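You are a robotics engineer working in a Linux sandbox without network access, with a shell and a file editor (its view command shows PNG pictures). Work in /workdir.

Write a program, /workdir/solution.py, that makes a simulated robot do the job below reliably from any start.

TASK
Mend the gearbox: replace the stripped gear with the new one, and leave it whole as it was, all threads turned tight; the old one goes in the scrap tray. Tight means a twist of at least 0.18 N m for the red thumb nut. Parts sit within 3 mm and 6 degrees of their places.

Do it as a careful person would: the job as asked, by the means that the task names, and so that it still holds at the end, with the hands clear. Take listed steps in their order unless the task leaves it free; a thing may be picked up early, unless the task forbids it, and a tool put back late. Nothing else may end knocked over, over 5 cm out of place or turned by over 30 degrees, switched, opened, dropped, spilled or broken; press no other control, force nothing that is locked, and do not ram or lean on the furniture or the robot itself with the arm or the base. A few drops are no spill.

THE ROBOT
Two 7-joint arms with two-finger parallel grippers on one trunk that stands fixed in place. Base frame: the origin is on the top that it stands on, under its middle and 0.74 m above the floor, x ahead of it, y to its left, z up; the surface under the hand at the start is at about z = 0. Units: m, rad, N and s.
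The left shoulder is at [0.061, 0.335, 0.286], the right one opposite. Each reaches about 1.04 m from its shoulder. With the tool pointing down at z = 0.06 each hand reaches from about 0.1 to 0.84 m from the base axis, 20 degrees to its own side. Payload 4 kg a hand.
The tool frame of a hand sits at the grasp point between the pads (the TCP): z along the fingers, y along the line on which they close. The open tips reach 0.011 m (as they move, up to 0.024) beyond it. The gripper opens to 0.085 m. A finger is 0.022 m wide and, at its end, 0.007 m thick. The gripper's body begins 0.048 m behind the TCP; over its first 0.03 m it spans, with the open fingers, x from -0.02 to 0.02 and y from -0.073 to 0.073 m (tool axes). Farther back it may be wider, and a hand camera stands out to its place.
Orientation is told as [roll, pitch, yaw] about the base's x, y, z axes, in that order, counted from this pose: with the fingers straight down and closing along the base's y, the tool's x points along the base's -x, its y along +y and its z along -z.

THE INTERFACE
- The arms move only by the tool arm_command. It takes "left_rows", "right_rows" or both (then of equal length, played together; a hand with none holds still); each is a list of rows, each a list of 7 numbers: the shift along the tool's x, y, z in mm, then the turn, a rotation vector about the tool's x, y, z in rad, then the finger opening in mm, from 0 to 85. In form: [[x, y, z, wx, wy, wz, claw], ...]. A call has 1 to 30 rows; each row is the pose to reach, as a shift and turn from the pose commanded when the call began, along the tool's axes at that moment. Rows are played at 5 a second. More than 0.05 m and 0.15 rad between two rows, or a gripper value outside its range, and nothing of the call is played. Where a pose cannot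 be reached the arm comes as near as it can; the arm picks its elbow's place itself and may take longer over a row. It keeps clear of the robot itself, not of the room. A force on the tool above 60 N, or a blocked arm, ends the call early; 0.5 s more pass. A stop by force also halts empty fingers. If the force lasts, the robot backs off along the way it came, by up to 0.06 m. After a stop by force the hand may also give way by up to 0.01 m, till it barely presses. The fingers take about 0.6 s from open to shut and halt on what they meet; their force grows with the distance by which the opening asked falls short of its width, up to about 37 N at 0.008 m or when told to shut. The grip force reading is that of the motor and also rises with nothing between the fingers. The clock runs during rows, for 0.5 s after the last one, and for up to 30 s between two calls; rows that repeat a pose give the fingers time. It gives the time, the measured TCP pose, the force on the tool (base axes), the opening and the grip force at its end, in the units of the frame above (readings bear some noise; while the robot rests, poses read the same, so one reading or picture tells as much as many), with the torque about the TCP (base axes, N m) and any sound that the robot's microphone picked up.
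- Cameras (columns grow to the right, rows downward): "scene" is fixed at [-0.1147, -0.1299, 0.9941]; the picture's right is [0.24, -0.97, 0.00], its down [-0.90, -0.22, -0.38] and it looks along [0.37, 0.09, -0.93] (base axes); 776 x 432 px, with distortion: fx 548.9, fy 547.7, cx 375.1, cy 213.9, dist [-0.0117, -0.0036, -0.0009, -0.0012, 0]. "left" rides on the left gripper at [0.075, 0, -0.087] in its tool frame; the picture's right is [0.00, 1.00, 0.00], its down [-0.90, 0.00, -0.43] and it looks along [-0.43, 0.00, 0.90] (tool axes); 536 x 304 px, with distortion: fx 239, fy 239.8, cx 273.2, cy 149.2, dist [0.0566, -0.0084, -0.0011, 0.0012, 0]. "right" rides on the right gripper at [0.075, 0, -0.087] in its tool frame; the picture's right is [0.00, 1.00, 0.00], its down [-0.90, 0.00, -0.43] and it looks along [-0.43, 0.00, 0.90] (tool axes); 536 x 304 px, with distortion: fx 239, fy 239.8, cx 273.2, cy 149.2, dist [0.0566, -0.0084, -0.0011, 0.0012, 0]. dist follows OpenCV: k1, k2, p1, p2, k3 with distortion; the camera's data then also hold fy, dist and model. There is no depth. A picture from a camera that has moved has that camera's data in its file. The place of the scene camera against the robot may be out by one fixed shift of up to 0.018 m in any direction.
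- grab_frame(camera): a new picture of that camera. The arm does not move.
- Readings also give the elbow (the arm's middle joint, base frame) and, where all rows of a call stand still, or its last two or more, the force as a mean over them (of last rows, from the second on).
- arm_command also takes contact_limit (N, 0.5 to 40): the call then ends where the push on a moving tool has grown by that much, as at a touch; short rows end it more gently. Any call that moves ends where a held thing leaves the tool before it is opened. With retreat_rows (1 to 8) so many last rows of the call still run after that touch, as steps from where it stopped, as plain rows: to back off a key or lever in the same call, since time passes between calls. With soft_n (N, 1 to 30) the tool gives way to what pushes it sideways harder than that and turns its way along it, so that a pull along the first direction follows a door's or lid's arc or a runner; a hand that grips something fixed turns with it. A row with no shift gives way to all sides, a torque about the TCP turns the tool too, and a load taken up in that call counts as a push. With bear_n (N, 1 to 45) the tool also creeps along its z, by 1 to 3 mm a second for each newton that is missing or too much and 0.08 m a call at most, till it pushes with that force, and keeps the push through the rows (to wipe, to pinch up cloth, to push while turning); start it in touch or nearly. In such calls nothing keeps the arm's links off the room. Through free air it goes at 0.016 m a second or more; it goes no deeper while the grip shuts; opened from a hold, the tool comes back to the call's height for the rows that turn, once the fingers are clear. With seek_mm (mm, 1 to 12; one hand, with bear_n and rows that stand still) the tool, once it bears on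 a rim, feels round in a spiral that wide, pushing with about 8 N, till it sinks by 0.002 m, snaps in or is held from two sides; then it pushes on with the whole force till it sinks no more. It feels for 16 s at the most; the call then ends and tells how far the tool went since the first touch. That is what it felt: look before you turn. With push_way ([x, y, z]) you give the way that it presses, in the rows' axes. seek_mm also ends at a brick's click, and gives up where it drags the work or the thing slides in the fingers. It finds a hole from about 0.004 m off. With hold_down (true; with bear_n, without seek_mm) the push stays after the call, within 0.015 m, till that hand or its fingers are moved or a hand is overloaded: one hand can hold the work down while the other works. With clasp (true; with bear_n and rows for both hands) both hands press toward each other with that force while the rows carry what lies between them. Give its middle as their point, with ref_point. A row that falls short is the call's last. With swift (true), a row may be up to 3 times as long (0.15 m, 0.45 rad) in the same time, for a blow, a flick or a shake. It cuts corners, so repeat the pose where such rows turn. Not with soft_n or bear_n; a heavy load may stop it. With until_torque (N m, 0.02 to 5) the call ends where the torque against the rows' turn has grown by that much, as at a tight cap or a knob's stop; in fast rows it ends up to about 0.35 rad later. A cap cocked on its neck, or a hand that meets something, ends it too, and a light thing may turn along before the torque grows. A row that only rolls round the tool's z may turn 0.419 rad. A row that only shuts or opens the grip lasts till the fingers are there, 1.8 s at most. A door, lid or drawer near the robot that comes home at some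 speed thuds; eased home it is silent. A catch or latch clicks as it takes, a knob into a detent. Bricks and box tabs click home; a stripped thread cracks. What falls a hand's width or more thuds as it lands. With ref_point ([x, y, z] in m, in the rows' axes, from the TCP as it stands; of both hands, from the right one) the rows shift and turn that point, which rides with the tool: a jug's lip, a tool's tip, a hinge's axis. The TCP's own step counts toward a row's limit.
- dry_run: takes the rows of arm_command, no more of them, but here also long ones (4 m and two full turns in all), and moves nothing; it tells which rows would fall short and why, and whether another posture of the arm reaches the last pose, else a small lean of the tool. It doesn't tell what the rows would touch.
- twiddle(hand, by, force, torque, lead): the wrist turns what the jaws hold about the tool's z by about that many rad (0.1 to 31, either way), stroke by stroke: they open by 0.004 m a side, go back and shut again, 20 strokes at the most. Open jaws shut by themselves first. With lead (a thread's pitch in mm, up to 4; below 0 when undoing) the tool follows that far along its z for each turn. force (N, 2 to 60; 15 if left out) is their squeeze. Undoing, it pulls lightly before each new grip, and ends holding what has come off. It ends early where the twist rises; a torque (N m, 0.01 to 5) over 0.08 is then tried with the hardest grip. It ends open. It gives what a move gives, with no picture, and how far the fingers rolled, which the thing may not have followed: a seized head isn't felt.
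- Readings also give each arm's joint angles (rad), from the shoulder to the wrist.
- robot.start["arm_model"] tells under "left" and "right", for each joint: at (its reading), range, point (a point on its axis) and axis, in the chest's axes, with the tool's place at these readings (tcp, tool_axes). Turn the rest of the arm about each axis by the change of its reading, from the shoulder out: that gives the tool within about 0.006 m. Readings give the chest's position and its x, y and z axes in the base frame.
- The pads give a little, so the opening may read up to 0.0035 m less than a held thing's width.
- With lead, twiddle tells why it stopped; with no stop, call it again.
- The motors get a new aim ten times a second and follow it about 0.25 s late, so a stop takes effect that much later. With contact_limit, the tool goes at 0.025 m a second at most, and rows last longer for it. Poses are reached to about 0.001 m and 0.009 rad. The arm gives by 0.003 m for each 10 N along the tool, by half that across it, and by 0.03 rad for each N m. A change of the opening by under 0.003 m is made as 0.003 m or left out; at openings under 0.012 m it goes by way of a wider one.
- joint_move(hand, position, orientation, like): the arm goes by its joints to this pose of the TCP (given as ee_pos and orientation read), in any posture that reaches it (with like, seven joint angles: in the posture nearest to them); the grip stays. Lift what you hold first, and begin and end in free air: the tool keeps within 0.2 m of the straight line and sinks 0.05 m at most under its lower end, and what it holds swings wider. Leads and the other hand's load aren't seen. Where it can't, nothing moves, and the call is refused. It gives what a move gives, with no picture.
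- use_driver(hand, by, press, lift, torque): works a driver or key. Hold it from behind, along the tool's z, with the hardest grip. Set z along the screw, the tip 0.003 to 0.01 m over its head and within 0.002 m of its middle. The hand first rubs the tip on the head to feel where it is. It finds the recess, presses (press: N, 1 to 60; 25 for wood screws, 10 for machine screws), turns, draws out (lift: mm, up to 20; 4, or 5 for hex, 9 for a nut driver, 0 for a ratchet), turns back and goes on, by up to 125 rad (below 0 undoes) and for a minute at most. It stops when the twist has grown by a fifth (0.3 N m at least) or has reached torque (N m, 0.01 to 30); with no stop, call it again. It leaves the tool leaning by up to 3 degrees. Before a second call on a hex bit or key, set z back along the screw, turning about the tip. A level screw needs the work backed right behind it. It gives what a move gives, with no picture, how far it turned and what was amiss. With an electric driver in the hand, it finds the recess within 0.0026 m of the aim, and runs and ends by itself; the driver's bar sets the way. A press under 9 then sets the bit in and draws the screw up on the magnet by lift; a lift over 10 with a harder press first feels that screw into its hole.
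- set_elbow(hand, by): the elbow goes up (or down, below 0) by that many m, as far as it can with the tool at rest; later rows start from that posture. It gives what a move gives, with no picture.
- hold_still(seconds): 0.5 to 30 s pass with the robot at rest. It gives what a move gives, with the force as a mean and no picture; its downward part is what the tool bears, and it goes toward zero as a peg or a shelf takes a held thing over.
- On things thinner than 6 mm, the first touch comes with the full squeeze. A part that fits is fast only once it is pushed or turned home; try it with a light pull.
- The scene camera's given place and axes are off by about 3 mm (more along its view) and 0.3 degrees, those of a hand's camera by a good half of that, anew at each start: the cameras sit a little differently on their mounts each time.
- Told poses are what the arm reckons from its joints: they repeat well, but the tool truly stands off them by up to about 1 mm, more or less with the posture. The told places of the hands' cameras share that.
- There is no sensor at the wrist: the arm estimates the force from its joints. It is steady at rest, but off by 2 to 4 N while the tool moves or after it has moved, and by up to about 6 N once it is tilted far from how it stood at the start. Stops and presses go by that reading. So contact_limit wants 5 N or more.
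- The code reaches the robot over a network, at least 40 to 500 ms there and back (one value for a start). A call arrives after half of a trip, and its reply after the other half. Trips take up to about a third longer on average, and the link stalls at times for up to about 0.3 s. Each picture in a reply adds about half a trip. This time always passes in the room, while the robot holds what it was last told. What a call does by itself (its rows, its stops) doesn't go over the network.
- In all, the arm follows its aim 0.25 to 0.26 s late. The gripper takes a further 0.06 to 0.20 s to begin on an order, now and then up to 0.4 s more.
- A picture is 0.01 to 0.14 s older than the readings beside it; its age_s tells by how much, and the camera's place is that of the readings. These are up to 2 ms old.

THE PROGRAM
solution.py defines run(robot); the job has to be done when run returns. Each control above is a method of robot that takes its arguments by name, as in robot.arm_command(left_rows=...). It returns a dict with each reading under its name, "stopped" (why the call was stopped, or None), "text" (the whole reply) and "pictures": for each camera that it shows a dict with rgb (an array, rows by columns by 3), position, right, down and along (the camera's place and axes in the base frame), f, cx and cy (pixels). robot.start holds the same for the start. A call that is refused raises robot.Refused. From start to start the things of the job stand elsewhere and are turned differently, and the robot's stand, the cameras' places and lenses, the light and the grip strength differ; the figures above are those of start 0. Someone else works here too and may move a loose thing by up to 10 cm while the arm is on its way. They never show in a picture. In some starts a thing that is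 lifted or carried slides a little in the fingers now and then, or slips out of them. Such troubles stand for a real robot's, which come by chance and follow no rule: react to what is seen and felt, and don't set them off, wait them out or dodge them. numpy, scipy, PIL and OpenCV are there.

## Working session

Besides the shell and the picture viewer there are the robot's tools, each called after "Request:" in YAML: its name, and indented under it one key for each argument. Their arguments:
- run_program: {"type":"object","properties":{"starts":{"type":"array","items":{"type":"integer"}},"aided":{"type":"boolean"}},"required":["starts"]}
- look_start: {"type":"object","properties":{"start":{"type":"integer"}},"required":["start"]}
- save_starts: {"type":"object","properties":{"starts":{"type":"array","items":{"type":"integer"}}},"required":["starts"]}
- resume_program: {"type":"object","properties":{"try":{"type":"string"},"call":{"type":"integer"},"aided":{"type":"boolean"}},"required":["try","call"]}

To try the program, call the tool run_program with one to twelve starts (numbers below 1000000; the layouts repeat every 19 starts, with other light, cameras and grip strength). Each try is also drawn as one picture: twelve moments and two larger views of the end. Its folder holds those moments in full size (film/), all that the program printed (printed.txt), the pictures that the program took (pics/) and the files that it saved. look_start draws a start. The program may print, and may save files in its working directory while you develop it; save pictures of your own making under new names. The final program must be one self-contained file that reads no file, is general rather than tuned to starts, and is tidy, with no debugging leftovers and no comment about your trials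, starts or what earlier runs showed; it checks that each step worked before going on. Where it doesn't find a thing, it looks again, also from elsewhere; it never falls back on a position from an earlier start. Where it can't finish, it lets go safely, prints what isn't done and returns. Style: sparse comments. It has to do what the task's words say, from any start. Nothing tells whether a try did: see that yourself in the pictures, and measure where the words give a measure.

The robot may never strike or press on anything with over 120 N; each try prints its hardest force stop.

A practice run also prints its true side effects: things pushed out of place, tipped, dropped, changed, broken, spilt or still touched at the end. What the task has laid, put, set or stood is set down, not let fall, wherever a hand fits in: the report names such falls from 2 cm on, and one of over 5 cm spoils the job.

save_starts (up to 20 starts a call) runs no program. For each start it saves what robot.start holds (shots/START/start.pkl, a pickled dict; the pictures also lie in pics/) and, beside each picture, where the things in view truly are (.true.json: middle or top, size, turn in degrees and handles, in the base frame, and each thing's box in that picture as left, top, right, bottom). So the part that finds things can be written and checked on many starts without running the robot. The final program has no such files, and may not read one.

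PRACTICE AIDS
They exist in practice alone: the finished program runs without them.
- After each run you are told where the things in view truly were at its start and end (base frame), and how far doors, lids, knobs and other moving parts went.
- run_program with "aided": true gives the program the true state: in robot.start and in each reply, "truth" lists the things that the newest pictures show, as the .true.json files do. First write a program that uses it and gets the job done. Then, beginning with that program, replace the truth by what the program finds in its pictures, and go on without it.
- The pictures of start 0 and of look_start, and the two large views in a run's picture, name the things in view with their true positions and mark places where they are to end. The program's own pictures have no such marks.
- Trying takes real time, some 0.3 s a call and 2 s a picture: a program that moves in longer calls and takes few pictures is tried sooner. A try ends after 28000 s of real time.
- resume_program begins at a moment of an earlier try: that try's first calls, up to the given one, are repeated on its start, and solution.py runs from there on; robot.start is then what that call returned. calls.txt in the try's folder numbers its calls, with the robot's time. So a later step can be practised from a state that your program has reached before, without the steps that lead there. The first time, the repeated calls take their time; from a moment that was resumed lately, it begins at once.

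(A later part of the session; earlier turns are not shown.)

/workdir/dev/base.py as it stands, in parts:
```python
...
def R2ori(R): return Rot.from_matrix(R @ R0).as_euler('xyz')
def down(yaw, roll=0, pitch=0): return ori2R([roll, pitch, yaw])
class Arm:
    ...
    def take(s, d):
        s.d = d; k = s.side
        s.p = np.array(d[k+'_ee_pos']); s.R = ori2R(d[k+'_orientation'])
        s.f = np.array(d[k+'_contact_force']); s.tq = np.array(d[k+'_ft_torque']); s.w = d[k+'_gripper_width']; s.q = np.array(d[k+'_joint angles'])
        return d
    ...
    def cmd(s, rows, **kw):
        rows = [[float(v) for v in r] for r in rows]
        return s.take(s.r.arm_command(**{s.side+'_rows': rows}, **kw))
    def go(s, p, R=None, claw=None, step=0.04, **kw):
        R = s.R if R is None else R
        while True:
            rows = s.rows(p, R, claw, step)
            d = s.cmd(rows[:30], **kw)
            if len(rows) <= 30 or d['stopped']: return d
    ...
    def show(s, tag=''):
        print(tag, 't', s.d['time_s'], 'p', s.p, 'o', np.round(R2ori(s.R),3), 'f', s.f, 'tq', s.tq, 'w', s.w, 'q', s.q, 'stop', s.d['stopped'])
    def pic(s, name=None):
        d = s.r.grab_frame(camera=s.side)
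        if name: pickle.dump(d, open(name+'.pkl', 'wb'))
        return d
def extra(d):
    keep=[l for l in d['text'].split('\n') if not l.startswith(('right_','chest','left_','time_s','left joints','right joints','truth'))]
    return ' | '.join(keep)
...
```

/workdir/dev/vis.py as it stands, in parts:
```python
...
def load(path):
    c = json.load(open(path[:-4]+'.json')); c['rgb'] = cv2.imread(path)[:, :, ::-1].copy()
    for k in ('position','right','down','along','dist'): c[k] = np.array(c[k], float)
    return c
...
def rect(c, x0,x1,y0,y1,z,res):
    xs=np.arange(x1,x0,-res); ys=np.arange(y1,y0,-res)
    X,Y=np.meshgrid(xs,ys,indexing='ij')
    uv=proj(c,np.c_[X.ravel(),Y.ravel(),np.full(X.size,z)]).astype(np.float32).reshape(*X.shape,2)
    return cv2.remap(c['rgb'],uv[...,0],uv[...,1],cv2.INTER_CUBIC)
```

Request:
resume_program:
  try: "009_start0"
  call: 142
  aided: true

```text
start 0: the program ran to its end; ended at 785 s after 40 calls; force stops 0; side effects: none; picture: runs/010_start0/film.png
truly, at the start (base frame, m): steel pinion middle [0.19, -0.007, 0.024], turned -77.0 degrees; drive gear middle [0.19, -0.072, 0.024], turned -84.0 degrees; new gear middle [0.112, 0.124, 0.01], turned -161.0 degrees; gearbox cover middle [0.19, -0.045, 0.028], turned -90.0 degrees; red thumb nut middle [0.19, 0.023, 0.05], turned -90.0 degrees; red thumb nut middle [0.19, -0.113, 0.05], turned -90.0 degrees; stripped gear middle [0.19, -0.034, 0.024], turned -90.0 degrees; scrap tray top [0.188, -0.22, 0.004], turned -98.0 degrees; leaflet middle [0.411, -0.157, 0.133], turned -105.0 degrees; leaflet middle [0.524, -0.655, 0.133], turned -90.0 degrees; red card box left lid wing middle [0.292, -0.558, 0.002], turned to 0.0 degrees (shut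 90.0, open 0.0); red card box lid flap middle [0.362, -0.655, 0.002], turned to 0.0 degrees (shut 90.0, open 0.0); scrap tray middle [0.188, -0.22, 0.011], turned -98.0 degrees; red card box left back ear middle [0.212, -0.548, 0.002], turned to 0.0 degrees (shut 90.0, open 0.0); red card box lid middle [0.29, -0.655, 0.002], turned to -0.0 degrees (shut 90.0, open 0.0)
truly, at the end (base frame, m): steel pinion middle [0.19, -0.007, 0.024], turned -76.0 degrees; drive gear middle [0.19, -0.072, 0.024], turned -83.0 degrees; new gear middle [0.19, -0.034, 0.024], turned -176.0 degrees; gearbox cover middle [0.19, -0.045, 0.028], turned -90.0 degrees; red thumb nut middle [0.19, 0.023, 0.051], turned 90.0 degrees; red thumb nut middle [0.33, 0.1, 0.008], turned 89.0 degrees; stripped gear middle [0.188, -0.221, 0.014], turned -90.0 degrees; scrap tray top [0.188, -0.22, 0.004], turned -98.0 degrees; scrap tray middle [0.188, -0.22, 0.011], turned -98.0 degrees; leaflet middle [0.411, -0.157, 0.133], turned -105.0 degrees; red card box right back ear middle [0.212, -0.762, 0.002], turned to 0.0 degrees (shut 90.0, open 0.0); red card box right side middle [0.13, -0.762, 0.002], turned to 0.0 degrees (shut 90.0, open 0.0); red card box right lid wing middle [0.292, -0.752, 0.002], turned to 0.0 degrees (shut 90.0, open 0.0); red card box back wall middle [0.213, -0.655, 0.002], turned to -0.0 degrees (shut 90.0, open 0.0); red card box middle [0.13, -0.655, 0.002], turned -90.0 degrees; red card box lid middle [0.29, -0.655, 0.002], turned to -0.0 degrees (shut 90.0, open 0.0)
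truly, parts that move: red card box left lid wing turns from 90 (shut) to 0 (open) degrees: 0 at the start, 0 to 0 on the way, 0 at the end; red card box lid flap turns from 90 (shut) to 0 (open) degrees: 0 at the start, 0 to 0 on the way, 0 at the end; red card box left back ear turns from 90 (shut) to 0 (open) degrees: 0 at the start, 0 to 0 on the way, 0 at the end; red card box lid turns from 90 (shut) to 0 (open) degrees: -0 at the start, -0 to -0 on the way, -0 at the end; red card box right back ear turns from 90 (shut) to 0 (open) degrees: 0 at the start, 0 to 0 on the way, 0 at the end; red card box right side turns from 90 (shut) to 0 (open) degrees: 0 at the start, 0 to 0 on the way, 0 at the end; red card box right lid wing turns from 90 (shut) to 0 (open) degrees: 0 at the start, 0 to 0 on the way, 0 at the end; red card box back wall turns from 90 (shut) to 0 (open) degrees: -0 at the start, -0 to -0 on the way, -0 at the end
 t 588.2 p [ 0.1901 -0.0447  0.084 ] o [-0.002 -0.002  1.578] f [ 1.3  1.3 -0.2] tz -0.08 w 0.055 g 36.8 
 t 590.1 p [ 0.1904 -0.0451  0.0604] o [-0.002  0.     1.571] f [ 2.1 -1.  -0.6] tz -0.03 w 0.055 g 36.7 
 t 591.2 p [ 0.1915 -0.0448  0.0601] o [-0.002  0.     1.571] f [ 0.9 -1.1  0. ] tz -0.1 w 0.055 g 36.4 
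cover t 593.6 p [ 0.1907 -0.0444  0.0431] o [-0.002  0.     1.569] f [ 1.5  0.6 -0.4] tz -0.11 w 0.0547 g 36.7 stopped in row 8 (left hand): the force on the tool changed by as much as was asked; the commanded pose now lies on the row's line, as far along as the tool got
   T [('gearbox ', [0.191, -0.046, 0.028], -90.0, 0)]
   T [('gearbox ', [0.19, -0.045, 0.028], -90.0, 0)]
 t 605.1 p [0.1903 0.0225 0.0901] o [-0.002  0.     1.564] f [ 0.2 -0.2 -0.4] tz -0.04 w 0.0259 g 36.9 
   T [('red thum', [0.19, 0.023, 0.07], 92.0, 0), ('red thum', [0.33, 0.1, 0.008], 89.0, 0)]
nut t 607.8 p [0.1904 0.0225 0.0765] o [0.002 0.002 1.575] f [ 1.4 -0.4  0.5] tz -0.02 w 0.0259 g 36.4 stopped in row 9 (left hand): the force on the tool changed by as much as was asked; the commanded pose now lies on the row's line, as far along as the tool got
   T [('red thum', [0.19, 0.023, 0.056], 92.0, 0), ('red thum', [0.33, 0.1, 0.008], 89.0, 0)]
bear t 609.2 p [0.1904 0.0226 0.0765] o [0.002 0.004 1.575] f [ 2.  -2.   2.9] tz -0.04 w 0.0259 g 35.7 
   T [('red thum', [0.19, 0.023, 0.056], 92.0, 0), ('red thum', [0.33, 0.1, 0.008], 89.0, 0)]
turn t 612.5 p [0.1899 0.023  0.0762] o [ 0.003  0.003 -0.028] f [0.6 0.2 6.7] tz 0.01 w 0.0259 g 36.1 
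   T [('red thum', [0.19, 0.023, 0.056], 0.0, 0), ('red thum', [0.33, 0.1, 0.008], 89.0, 0)]
tw t 673.2 p [0.1902 0.0239 0.0748] o [ 0.005  0.007 -2.126] f [ 1.5  0.2 -1. ] tz -0.01 w 0.0387 g 0.1 fingers rolled: 14.661 | strokes: 6
   T [('red thum', [0.19, 0.023, 0.054], -117.0, 0), ('red thum', [0.33, 0.1, 0.008], 89.0, 0)]
tw t 745.3 p [0.1899 0.0232 0.072 ] o [ 0.003 -0.003 -1.951] f [ 1.1 -0.3 -0.1] tz -0.08 w 0.0387 g 0.1 fingers rolled: 15.533 | strokes: 6
   T [('red thum', [0.19, 0.023, 0.051], 75.0, 0), ('red thum', [0.33, 0.1, 0.008], 89.0, 0)]
tw t 784.9 p [0.1899 0.0234 0.0711] o [-0.005 -0.004 -0.794] f [ 1.5 -0.6 -0.1] tz -0.18 w 0.0384 g 0.0 fingers rolled: 5.62 | strokes: 4 | stopped: the twist at the wrist rose to the torque asked for
   T [('red thum', [0.19, 0.023, 0.051], 90.0, 0), ('red thum', [0.33, 0.1, 0.008], 89.0, 0)]
```

```bash
cd /workdir; head -c 1200 runs/010_start0/printed.txt; tail -24 runs/010_start0/calls.txt | tr '\n' ';'
```

```text
 t 588.2 p [ 0.1901 -0.0447  0.084 ] o [-0.002 -0.002  1.578] f [ 1.3  1.3 -0.2] tz -0.08 w 0.055 g 36.8 
 t 590.1 p [ 0.1904 -0.0451  0.0604] o [-0.002  0.     1.571] f [ 2.1 -1.  -0.6] tz -0.03 w 0.055 g 36.7 
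 t 591.2 p [ 0.1915 -0.0448  0.0601] o [-0.002  0.     1.571] f [ 0.9 -1.1  0. ] tz -0.1 w 0.055 g 36.4 
cover t 593.6 p [ 0.1907 -0.0444  0.0431] o [-0.002  0.     1.569] f [ 1.5  0.6 -0.4] tz -0.11 w 0.0547 g 36.7 stopped in row 8 (left hand): the force on the tool changed by as much as was asked; the commanded pose now lies on the row's line, as far along as the tool got
   T [('gearbox ', [0.191, -0.046, 0.028], -90.0, 0)]
   T [('gearbox ', [0.19, -0.045, 0.028], -90.0, 0)]
 t 605.1 p [0.1903 0.0225 0.0901] o [-0.002  0.     1.564] f [ 0.2 -0.2 -0.4] tz -0.04 w 0.0259 g 36.9 
   T [('red thum', [0.19, 0.023, 0.07], 92.0, 0), ('red thum', [0.33, 0.1, 0.008], 89.0, 0)]
nut t 607.8 p [0.1904 0.0225 0.0765] o [0.002 0.002 1.575] f [ 1.4 -0.4  0.5] tz -0.02 w 0.0259 g 36.4 stopped in row 9 (left hand): the force on the tool changed by as much as was asked; the commanded pose now lies on the row's line, as far along as the tool got
   T [('red thum', [0.19, 0.023, 0.056], 92159 593.8 s grab_frame;160 594.9 s arm_command;161 596.1 s arm_command;162 596.2 s grab_frame;163 597.9 s arm_command;164 599.3 s arm_command;165 600.5 s arm_command;166 601.8 s arm_command;167 603.1 s arm_command;168 603.9 s arm_command;169 605.1 s arm_command;170 605.2 s grab_frame;171 607.8 s arm_command;172 607.9 s grab_frame;173 609.2 s arm_command;174 609.4 s grab_frame;175 612.5 s arm_command;176 612.6 s grab_frame;177 673.2 s twiddle;178 673.3 s grab_frame;179 745.3 s twiddle;180 745.4 s grab_frame;181 784.9 s twiddle;182 785.1 s grab_frame;
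```

```bash
cd /workdir; cat > dev/e8.py <<'EOF'
def run(robot):
    L = Arm(robot, 'left'); L.claw=38
    print(L.q, L.d['left_elbow'])
    def ny():
        return [t['yaw'] for t in L.pic()['truth'] if 'nut' in t['name']][0]
    L.go([0.19,0.023,0.0705], down(1.571)); L.go([0.19,0.023,0.0705], down(1.571)); L.claw=15; L.go(L.p); L.show(); print(L.q, L.d['left_elbow'])
    def ramp(s,n):
        out=[]
        for i in range(n):
            L.cmd([[0,0,0,0,0,s,15]]); out.append((round(float(R2ori(L.R)[2]),3), float(L.tq[2]), extra(L.d)))
        print(out, ny())
    ramp(-0.012,8); ramp(-0.1,3)
    L.take(robot.twiddle(hand='left', by=1.5, force=20, lead=1.0, torque=0.35)); L.show('tw'); print(ny())
    L.claw=15; L.go(L.p); L.show()
    ramp(-0.012,8); ramp(-0.1,3)
    L.take(robot.twiddle(hand='left', by=1.5, force=20, lead=1.0, torque=0.35)); L.show('tw'); print(ny())
    L.claw=15; L.go(L.p); L.show()
    ramp(0.012,10); ramp(0.05,4)
    L.claw=36; L.go(L.p); L.go([0.19,0.023,0.0705], down(-0.5)); L.show(); print(L.q, L.d['left_elbow'])
    for k in range(2):
        L.cmd([[0,0,0,0,0,0,15]]+[[0,0,-0.4*i/6.283,0,0,-0.4*i,15] for i in range(1,11)]); L.show('stroke'); print(L.q, L.d['left_elbow'], ny())
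        L.cmd([[0,0,0,0,0,0,36]]+[[0,0,0,0,0,0.4*i,36] for i in range(1,11)]); L.show('back'); print(L.q, L.d['left_elbow'], ny())
EOF
cat dev/base.py dev/e8.py > solution.py
```

```text
(no output)
```

Request:
resume_program:
  try: "010_start0"
  call: 182
  aided: true

```text
start 0: the program ran to its end; ended at 879 s after 61 calls; force stops 0; side effects: none; picture: runs/011_start0/film.png
truly, at the start (base frame, m): steel pinion middle [0.19, -0.007, 0.024], turned -77.0 degrees; drive gear middle [0.19, -0.072, 0.024], turned -84.0 degrees; new gear middle [0.112, 0.124, 0.01], turned -161.0 degrees; gearbox cover middle [0.19, -0.045, 0.028], turned -90.0 degrees; red thumb nut middle [0.19, 0.023, 0.05], turned -90.0 degrees; red thumb nut middle [0.19, -0.113, 0.05], turned -90.0 degrees; stripped gear middle [0.19, -0.034, 0.024], turned -90.0 degrees; scrap tray top [0.188, -0.22, 0.004], turned -98.0 degrees; leaflet middle [0.411, -0.157, 0.133], turned -105.0 degrees; leaflet middle [0.524, -0.655, 0.133], turned -90.0 degrees; red card box left lid wing middle [0.292, -0.558, 0.002], turned to 0.0 degrees (shut 90.0, open 0.0); red card box lid flap middle [0.362, -0.655, 0.002], turned to 0.0 degrees (shut 90.0, open 0.0); scrap tray middle [0.188, -0.22, 0.011], turned -98.0 degrees; red card box left back ear middle [0.212, -0.548, 0.002], turned to 0.0 degrees (shut 90.0, open 0.0); red card box lid middle [0.29, -0.655, 0.002], turned to -0.0 degrees (shut 90.0, open 0.0)
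truly, at the end (base frame, m): steel pinion middle [0.19, -0.007, 0.024], turned -76.0 degrees; drive gear middle [0.19, -0.072, 0.024], turned -83.0 degrees; new gear middle [0.19, -0.034, 0.024], turned -176.0 degrees; gearbox cover middle [0.19, -0.045, 0.028], turned -90.0 degrees; red thumb nut middle [0.19, 0.023, 0.052], turned 111.0 degrees; red thumb nut middle [0.33, 0.1, 0.008], turned 89.0 degrees; stripped gear middle [0.188, -0.221, 0.014], turned -90.0 degrees; scrap tray top [0.188, -0.22, 0.004], turned -98.0 degrees; scrap tray middle [0.188, -0.22, 0.011], turned -98.0 degrees; leaflet middle [0.411, -0.157, 0.133], turned -105.0 degrees; red card box right back ear middle [0.212, -0.762, 0.002], turned to 0.0 degrees (shut 90.0, open 0.0); red card box right side middle [0.13, -0.762, 0.002], turned to 0.0 degrees (shut 90.0, open 0.0); red card box right lid wing middle [0.292, -0.752, 0.002], turned to 0.0 degrees (shut 90.0, open 0.0); red card box back wall middle [0.213, -0.655, 0.002], turned to -0.0 degrees (shut 90.0, open 0.0); red card box middle [0.13, -0.655, 0.002], turned -90.0 degrees; red card box lid middle [0.29, -0.655, 0.002], turned to -0.0 degrees (shut 90.0, open 0.0)
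truly, parts that move: red card box left lid wing turns from 90 (shut) to 0 (open) degrees: 0 at the start, 0 to 0 on the way, 0 at the end; red card box lid flap turns from 90 (shut) to 0 (open) degrees: 0 at the start, 0 to 0 on the way, 0 at the end; red card box left back ear turns from 90 (shut) to 0 (open) degrees: 0 at the start, 0 to 0 on the way, 0 at the end; red card box lid turns from 90 (shut) to 0 (open) degrees: -0 at the start, -0 to -0 on the way, -0 at the end; red card box right back ear turns from 90 (shut) to 0 (open) degrees: 0 at the start, 0 to 0 on the way, 0 at the end; red card box right side turns from 90 (shut) to 0 (open) degrees: 0 at the start, 0 to 0 on the way, 0 at the end; red card box right lid wing turns from 90 (shut) to 0 (open) degrees: 0 at the start, 0 to 0 on the way, 0 at the end; red card box back wall turns from 90 (shut) to 0 (open) degrees: -0 at the start, -0 to -0 on the way, -0 at the end
[ 0.471  0.728 -1.004  2.183  0.946  0.759  1.813] [0.309, 0.2118, 0.6041]
 t 791.1 p [0.1898 0.0232 0.0706] o [-0.006  0.002  1.567] f [ 2.4 -0.6 -0.7] tz 0.02 w 0.0259 g 35.4 
[ 0.89   0.508 -0.37   2.194  0.386  0.499  0.014] [0.1921, 0.176, 0.655]
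[(1.572, -0.18, ''), (1.58, -0.23, ''), (1.595, -0.28, ''), (1.604, -0.3, ''), (1.621, -0.34, ''), (1.63, -0.33, ''), (1.647, -0.29, ''), (1.66, -0.02, '')] 90.0
[(1.763, 0.07, ''), (1.854, -0.39, ''), (1.953, -0.27, '')] 95.0
tw t 814.6 p [0.1901 0.0236 0.069 ] o [ 0.003 -0.001  1.794] f [ 2.5 -0.9 -0.1] tz -0.04 w 0.0381 g 0.0 fingers rolled: 0.035 | strokes: 2 | stopped: the twist at the wrist rose to the torque asked for
88.0
 t 816.0 p [0.1901 0.0236 0.069 ] o [ 0.003 -0.001  1.794] f [ 2.4 -0.4  1.2] tz -0.08 w 0.0253 g 33.3 
[(1.798, -0.16, ''), (1.81, -0.23, ''), (1.822, -0.14, ''), (1.838, -0.19, ''), (1.845, -0.14, ''), (1.857, -0.2, ''), (1.869, -0.1, ''), (1.883, -0.16, '')] 91.0
[(1.984, -0.28, ''), (2.082, -0.15, ''), (2.185, 0.01, '')] 108.0
tw t 844.9 p [0.1902 0.0238 0.0668] o [-0.002  0.003  1.107] f [ 0.8 -0.5 -0.7] tz 0.04 w 0.0381 g 0.0 fingers rolled: 1.501 | strokes: 3
84.0
 t 846.2 p [0.1903 0.0237 0.0669] o [-0.002  0.003  1.107] f [ 0.9 -0.5 -0.4] tz 0.01 w 0.0256 g 33.2 
[(1.107, 0.34, ''), (1.091, 0.1, ''), (1.079, 0.2, ''), (1.066, 0.22, ''), (1.056, 0.25, ''), (1.045, 0.19, ''), (1.033, 0.12, ''), (1.023, 0.24, ''), (1.007, 0.24, ''), (0.998, 0.28, '')] 78.0
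[(0.948, 0.39, ''), (0.892, 0.03, ''), (0.84, 0.04, ''), (0.791, 0.18, '')] 78.0
 t 862.1 p [0.19   0.0237 0.0703] o [ 0.     0.    -0.503] f [ 1.4 -0.6 -1.6] tz -0.05 w 0.0365 g 0.0 
[ 0.511  0.695 -0.937  2.18   0.897  0.721  1.571] [0.295, 0.2071, 0.6119]
stroke t 866.0 p [0.1899 0.0232 0.0686] o [ 0.004  0.    -2.779] f [ 3.1  0.4 -1.2] tz 0.0 w 0.0253 g 35.3 
[ 1.77   0.588  0.834  2.227 -0.764  0.635 -0.735] [0.0202, 0.096, 0.6329] -117.0
back t 870.4 p [0.1902 0.0225 0.071 ] o [ 0.    -0.004 -0.501] f [ 1.3  1.6 -1. ] tz -0.04 w 0.0358 g 0.0 
[ 0.438  0.784 -1.089  2.176  1.011  0.834  1.452] [0.3289, 0.214, 0.5878] -117.0
stroke t 874.7 p [0.1901 0.023  0.0716] o [ 0.005 -0.003 -2.777] f [ 1.5 -0.5 -1.5] tz 0.02 w 0.0259 g 36.3 
[ 1.702  0.548  0.737  2.224 -0.679  0.599 -0.822] [0.0382, 0.1079, 0.6431] 112.0
back t 878.9 p [0.1901 0.0226 0.0718] o [-0.005 -0.002 -0.503] f [ 1.3 -0.8 -0.5] tz -0.02 w 0.0355 g 0.0 
[ 0.412  0.815 -1.138  2.176  1.04   0.869  1.426] [0.3411, 0.218, 0.5789] 111.0
```

```bash
cd /workdir; head -c 2200 runs/011_start0/printed.txt
```

```text
[ 0.471  0.728 -1.004  2.183  0.946  0.759  1.813] [0.309, 0.2118, 0.6041]
 t 791.1 p [0.1898 0.0232 0.0706] o [-0.006  0.002  1.567] f [ 2.4 -0.6 -0.7] tz 0.02 w 0.0259 g 35.4 
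[ 0.89   0.508 -0.37   2.194  0.386  0.499  0.014] [0.1921, 0.176, 0.655]
[(1.572, -0.18, ''), (1.58, -0.23, ''), (1.595, -0.28, ''), (1.604, -0.3, ''), (1.621, -0.34, ''), (1.63, -0.33, ''), (1.647, -0.29, ''), (1.66, -0.02, '')] 90.0
[(1.763, 0.07, ''), (1.854, -0.39, ''), (1.953, -0.27, '')] 95.0
tw t 814.6 p [0.1901 0.0236 0.069 ] o [ 0.003 -0.001  1.794] f [ 2.5 -0.9 -0.1] tz -0.04 w 0.0381 g 0.0 fingers rolled: 0.035 | strokes: 2 | stopped: the twist at the wrist rose to the torque asked for
88.0
 t 816.0 p [0.1901 0.0236 0.069 ] o [ 0.003 -0.001  1.794] f [ 2.4 -0.4  1.2] tz -0.08 w 0.0253 g 33.3 
[(1.798, -0.16, ''), (1.81, -0.23, ''), (1.822, -0.14, ''), (1.838, -0.19, ''), (1.845, -0.14, ''), (1.857, -0.2, ''), (1.869, -0.1, ''), (1.883, -0.16, '')] 91.0
[(1.984, -0.28, ''), (2.082, -0.15, ''), (2.185, 0.01, '')] 108.0
tw t 844.9 p [0.1902 0.0238 0.0668] o [-0.002  0.003  1.107] f [ 0.8 -0.5 -0.7] tz 0.04 w 0.0381 g 0.0 fingers rolled: 1.501 | strokes: 3
84.0
 t 846.2 p [0.1903 0.0237 0.0669] o [-0.002  0.003  1.107] f [ 0.9 -0.5 -0.4] tz 0.01 w 0.0256 g 33.2 
[(1.107, 0.34, ''), (1.091, 0.1, ''), (1.079, 0.2, ''), (1.066, 0.22, ''), (1.056, 0.25, ''), (1.045, 0.19, ''), (1.033, 0.12, ''), (1.023, 0.24, ''), (1.007, 0.24, ''), (0.998, 0.28, '')] 78.0
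[(0.948, 0.39, ''), (0.892, 0.03, ''), (0.84, 0.04, ''), (0.791, 0.18, '')] 78.0
 t 862.1 p [0.19   0.0237 0.0703] o [ 0.     0.    -0.503] f [ 1.4 -0.6 -1.6] tz -0.05 w 0.0365 g 0.0 
[ 0.511  0.695 -0.937  2.18   0.897  0.721  1.571] [0.295, 0.2071, 0.6119]
stroke t 866.0 p [0.1899 0.0232 0.0686] o [ 0.004  0.    -2.779] f [ 3.1  0.4 -1.2] tz 0.0 w 0.0253 g 35.3 
[ 1.77   0.588  0.834  2.227 -0.764  0.635 -0.735] [0.0202, 0.096, 0.6329] -117.0
back t 870.4 p [0.1902 0.0225 0.071 ] o [ 0.    -0.004 -0.501] f [ 1.3  1.6 -1. ] tz -0.04 w 0.0358 g 0.0 
[ 0.438  0.784 -1.089  2.176  1.011  0.834  1.452] [0.3289, 0.214, 0.5878] -117.0
stroke t 874.7 p [0.1901 0.023  0.0716] o [ 0.005 -0.003 -2.777] f [ 1.5 -0.5 -1.5] tz 0.02 w 0.0259 g 
```

```bash
cd /workdir; cat > dev/e9.py <<'EOF'
def run(robot):
    L = Arm(robot, 'left'); L.claw=36
    def ny():
        return [int(t['yaw']) for t in L.pic()['truth'] if 'nut' in t['name']][0]
    P=[0.19,0.023,0.071]
    L.go(P, down(2.0)); L.go(P, down(3.5)); L.go(P, down(3.5))
    L.cmd([[0,0,0,0,0,0,0]]+[[0,0,0.4*i/6.283,0,0,0.4*i,0] for i in range(1,11)]); 
    L.cmd([[0,0,0,0,0,0,36]]+[[0,0,0,0,0,-0.4*i,36] for i in range(1,9)]); L.go([0.19,0.023,0.0702], down(2.7));  L.go([0.19,0.023,0.0702], down(2.7))
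    L.cmd([[0,0,0,0,0,0,0]]+[[0,0,0,0,0,0.3*i,0] for i in range(1,6)]); print(ny()); L.show()
    for rep in range(2):
        out=[]
        for i in range(22):
            L.cmd([[0,0,0,0,0,0.03,0],[0,0,0,0,0,0.06,0]]); out.append('%d/%d:%.2f/%.1f%s'%(np.degrees(R2ori(L.R)[2]), ny(), L.tq[2], L.w*1000, extra(L.d)))
        print(' '.join(out))
        L.cmd([[0,0,0,0,0,0,36]]); print('open', L.tq[2])
        L.cmd([[0,0,0,0,0,0,0]]+[[0,0,0,0,0,-0.2*i,0] for i in range(1,9)]); print(ny())
        L.cmd([[0,0,0,0,0,0,36]]); L.go([0.19,0.023,0.0702], down(2.0)); L.cmd([[0,0,0,0,0,0,0]])
    for tq in (0.15,0.25,0.35,0.45,0.6):
        L.cmd([[0,0,0,0,0,0,36]]); L.go([0.19,0.023,0.0702], down(2.6))
        L.cmd([[0,0,0,0,0,0,0]]); L.cmd([[0,0,0,0,0,0.06*i,0] for i in range(1,31)], until_torque=tq); L.show(tq); print(ny())
EOF
cat dev/base.py dev/e9.py > solution.py; tail -1 runs/011_start0/calls.txt
```

```text
243 879.0 s grab_frame
```

Request:
resume_program:
  try: "011_start0"
  call: 243
  aided: true

```text
start 0: the program ran to its end; ended at 1022 s after 134 calls; force stops 0; side effects: gearbox nut is still touched; picture: runs/012_start0/film.png
truly, at the start (base frame, m): steel pinion middle [0.19, -0.007, 0.024], turned -77.0 degrees; drive gear middle [0.19, -0.072, 0.024], turned -84.0 degrees; new gear middle [0.112, 0.124, 0.01], turned -161.0 degrees; gearbox cover middle [0.19, -0.045, 0.028], turned -90.0 degrees; red thumb nut middle [0.19, 0.023, 0.05], turned -90.0 degrees; red thumb nut middle [0.19, -0.113, 0.05], turned -90.0 degrees; stripped gear middle [0.19, -0.034, 0.024], turned -90.0 degrees; scrap tray top [0.188, -0.22, 0.004], turned -98.0 degrees; leaflet middle [0.411, -0.157, 0.133], turned -105.0 degrees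; leaflet middle [0.524, -0.655, 0.133], turned -90.0 degrees; red card box left lid wing middle [0.292, -0.558, 0.002], turned to 0.0 degrees (shut 90.0, open 0.0); red card box lid flap middle [0.362, -0.655, 0.002], turned to 0.0 degrees (shut 90.0, open 0.0); scrap tray middle [0.188, -0.22, 0.011], turned -98.0 degrees; red card box left back ear middle [0.212, -0.548, 0.002], turned to 0.0 degrees (shut 90.0, open 0.0); red card box lid middle [0.29, -0.655, 0.002], turned to -0.0 degrees (shut 90.0, open 0.0)
truly, at the end (base frame, m): steel pinion middle [0.19, -0.007, 0.024], turned -76.0 degrees; drive gear middle [0.19, -0.072, 0.024], turned -83.0 degrees; new gear middle [0.19, -0.034, 0.024], turned -176.0 degrees; gearbox cover middle [0.19, -0.045, 0.028], turned -90.0 degrees; red thumb nut middle [0.19, 0.023, 0.051], turned 82.0 degrees; stripped gear middle [0.188, -0.221, 0.014], turned -90.0 degrees; scrap tray top [0.188, -0.22, 0.004], turned -98.0 degrees; scrap tray middle [0.188, -0.22, 0.011], turned -98.0 degrees; leaflet middle [0.411, -0.157, 0.133], turned -105.0 degrees; red card box right back ear middle [0.212, -0.762, 0.002], turned to 0.0 degrees (shut 90.0, open 0.0); red card box right side middle [0.13, -0.762, 0.002], turned to 0.0 degrees (shut 90.0, open 0.0); red card box right lid wing middle [0.292, -0.752, 0.002], turned to 0.0 degrees (shut 90.0, open 0.0); red card box back wall middle [0.213, -0.655, 0.002], turned to -0.0 degrees (shut 90.0, open 0.0); red card box middle [0.13, -0.655, 0.002], turned -90.0 degrees; red card box lid middle [0.29, -0.655, 0.002], turned to -0.0 degrees (shut 90.0, open 0.0); tyre pack middle [0.102, -0.875, 0.011], turned 5.0 degrees
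truly, parts that move: red card box left lid wing turns from 90 (shut) to 0 (open) degrees: 0 at the start, 0 to 0 on the way, 0 at the end; red card box lid flap turns from 90 (shut) to 0 (open) degrees: 0 at the start, 0 to 0 on the way, 0 at the end; red card box left back ear turns from 90 (shut) to 0 (open) degrees: 0 at the start, 0 to 0 on the way, 0 at the end; red card box lid turns from 90 (shut) to 0 (open) degrees: -0 at the start, -0 to -0 on the way, -0 at the end; red card box right back ear turns from 90 (shut) to 0 (open) degrees: 0 at the start, 0 to 0 on the way, 0 at the end; red card box right side turns from 90 (shut) to 0 (open) degrees: 0 at the start, 0 to 0 on the way, 0 at the end; red card box right lid wing turns from 90 (shut) to 0 (open) degrees: 0 at the start, 0 to 0 on the way, 0 at the end; red card box back wall turns from 90 (shut) to 0 (open) degrees: -0 at the start, -0 to -0 on the way, -0 at the end
155
 t 899.5 p [0.1902 0.023  0.0702] o [0.003 0.009 1.197] f [ 1.7 -1.7 -0.7] tz -0.28 w 0.0259 g 36.7 
65/152:-0.12/25.9 61/149:-0.04/25.9 58/145:0.00/25.9 55/142:0.00/25.9 51/138:-0.01/25.9 48/135:-0.06/25.9 44/131:-0.06/25.9 40/128:-0.17/25.9 37/124:-0.13/25.9 34/121:-0.05/25.9 30/117:0.06/25.9 27/114:-0.02/25.9 24/111:0.05/25.9 20/107:0.02/25.9 17/104:0.22/25.9 13/101:0.21/25.9 10/98:0.26/25.9 7/96:0.46/25.9 3/96:0.30/25.9 0/96:0.08/25.6 -3/96:0.03/25.6 -6/96:0.16/25.3
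open 0.01
-172
111/-176:-0.18/25.3 107/-179:-0.08/25.3 104/177:-0.17/25.3 100/174:-0.11/25.3 97/171:-0.20/25.3 93/167:-0.17/25.3 90/164:-0.05/25.3 87/160:0.13/25.3 83/157:0.05/25.3 80/154:0.02/25.3 76/150:-0.13/25.3 73/147:-0.10/25.3 69/143:-0.23/25.3 66/140:-0.23/25.3 62/136:-0.02/25.3 59/133:-0.01/25.3 56/130:0.08/25.3 52/127:0.21/25.3 49/123:-0.06/25.3 46/120:-0.10/25.3 42/116:-0.06/25.3 39/113:-0.09/25.3
open -0.07
-155
0.15 t 977.7 p [0.19   0.0225 0.0707] o [ 0.002 -0.005  2.223] f [ 0.6  1.  -0.4] tz -0.09 w 0.0259 g 36.9 stopped in row 7 (left hand): the torque grew by the amount asked; the commanded pose is now the measured one
-177
0.25 t 989.1 p [0.1901 0.0231 0.0704] o [-0.    -0.003  0.86 ] f [ 3.1  0.3 -1. ] tz -0.16 w 0.0253 g 36.9 stopped in row 30 (left hand): the torque grew by the amount asked; the commanded pose is now the measured one
94
0.35 t 998.0 p [0.1902 0.0227 0.0705] o [-0.003  0.     2.108] f [ 0.8  0.3 -0.9] tz 0.24 w 0.0256 g 36.9 stopped in row 9 (left hand): the torque grew by the amount asked; the commanded pose is now the measured one
85
0.45 t 1009.2 p [0.1902 0.0232 0.0703] o [-0.002 -0.003  0.803] f [ 1.4  0.9 -0.4] tz 0.12 w 0.0256 g 36.6 
83
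0.6 t 1021.5 p [0.1898 0.023  0.0697] o [-0.002  0.002  0.803] f [ 1.9 -0.7 -1.4] tz 0.07 w 0.0256 g 36.8 
82
```

```bash
cd /workdir; head -c 1200 runs/012_start0/printed.txt
```

```text
155
 t 899.5 p [0.1902 0.023  0.0702] o [0.003 0.009 1.197] f [ 1.7 -1.7 -0.7] tz -0.28 w 0.0259 g 36.7 
65/152:-0.12/25.9 61/149:-0.04/25.9 58/145:0.00/25.9 55/142:0.00/25.9 51/138:-0.01/25.9 48/135:-0.06/25.9 44/131:-0.06/25.9 40/128:-0.17/25.9 37/124:-0.13/25.9 34/121:-0.05/25.9 30/117:0.06/25.9 27/114:-0.02/25.9 24/111:0.05/25.9 20/107:0.02/25.9 17/104:0.22/25.9 13/101:0.21/25.9 10/98:0.26/25.9 7/96:0.46/25.9 3/96:0.30/25.9 0/96:0.08/25.6 -3/96:0.03/25.6 -6/96:0.16/25.3
open 0.01
-172
111/-176:-0.18/25.3 107/-179:-0.08/25.3 104/177:-0.17/25.3 100/174:-0.11/25.3 97/171:-0.20/25.3 93/167:-0.17/25.3 90/164:-0.05/25.3 87/160:0.13/25.3 83/157:0.05/25.3 80/154:0.02/25.3 76/150:-0.13/25.3 73/147:-0.10/25.3 69/143:-0.23/25.3 66/140:-0.23/25.3 62/136:-0.02/25.3 59/133:-0.01/25.3 56/130:0.08/25.3 52/127:0.21/25.3 49/123:-0.06/25.3 46/120:-0.10/25.3 42/116:-0.06/25.3 39/113:-0.09/25.3
open -0.07
-155
0.15 t 977.7 p [0.19   0.0225 0.0707] o [ 0.002 -0.005  2.223] f [ 0.6  1.  -0.4] tz -0.09 w 0.0259 g 36.9 stopped in row 7 (left hand): the torque grew by the amount asked; the commanded pose is now the measured one
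-177
0.25 t 989.1 p [0.1901 0.0231 0.0704] o [-0.    -0.003  0.86 ] f [ 3.1 
```

```bash
cd /workdir; cat > dev/meas.py <<'EOF'
import sys; sys.path.insert(0,'dev')
from vis import *
def panel(path,x0,x1,y0,y1,z,res=0.0002):
    c=load(path); im=rect(c,x0,x1,y0,y1,z,res)[:,:,::-1].copy()
    im=cv2.convertScaleAbs(im,alpha=1.4)
    for x in np.arange(np.ceil(x0*100),x1*100):
        r=int((x1-x/100)/res); cv2.line(im,(0,r),(8,r),(0,255,255)); cv2.putText(im,'%d'%(x*10),(9,r+4),0,0.33,(0,255,255))
    for y in np.arange(np.ceil(y0*100),y1*100):
        r=int((y1-y/100)/res); cv2.line(im,(r,0),(r,8),(0,255,255)); cv2.putText(im,'%d'%(y*10),(r-8,18),0,0.33,(0,255,255))
    for x in np.arange(np.ceil(x0*100),x1*100):
        for y in np.arange(np.ceil(y0*100),y1*100): cv2.circle(im,(int((y1-y/100)/res),int((x1-x/100)/res)),1,(0,255,255),-1)
    return im
a=panel('runs/007_start0/pics/072_left.png',0.145,0.235,-0.155,0.065,0.004)
b=panel('runs/008_start0/pics/090_left.png',0.235,0.31,-0.14,0.08,0.031)
c=panel('runs/009_start0/pics/146_left.png',0.19,0.30,0.02,0.24,0.008)
w=min(a.shape[1],b.shape[1],c.shape[1])
cv2.imwrite('pics/t.png',np.vstack([a[:,:w],b[:,:w],c[:,:w]]))
EOF
python3 dev/meas.py
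```

```text
(no output)
```

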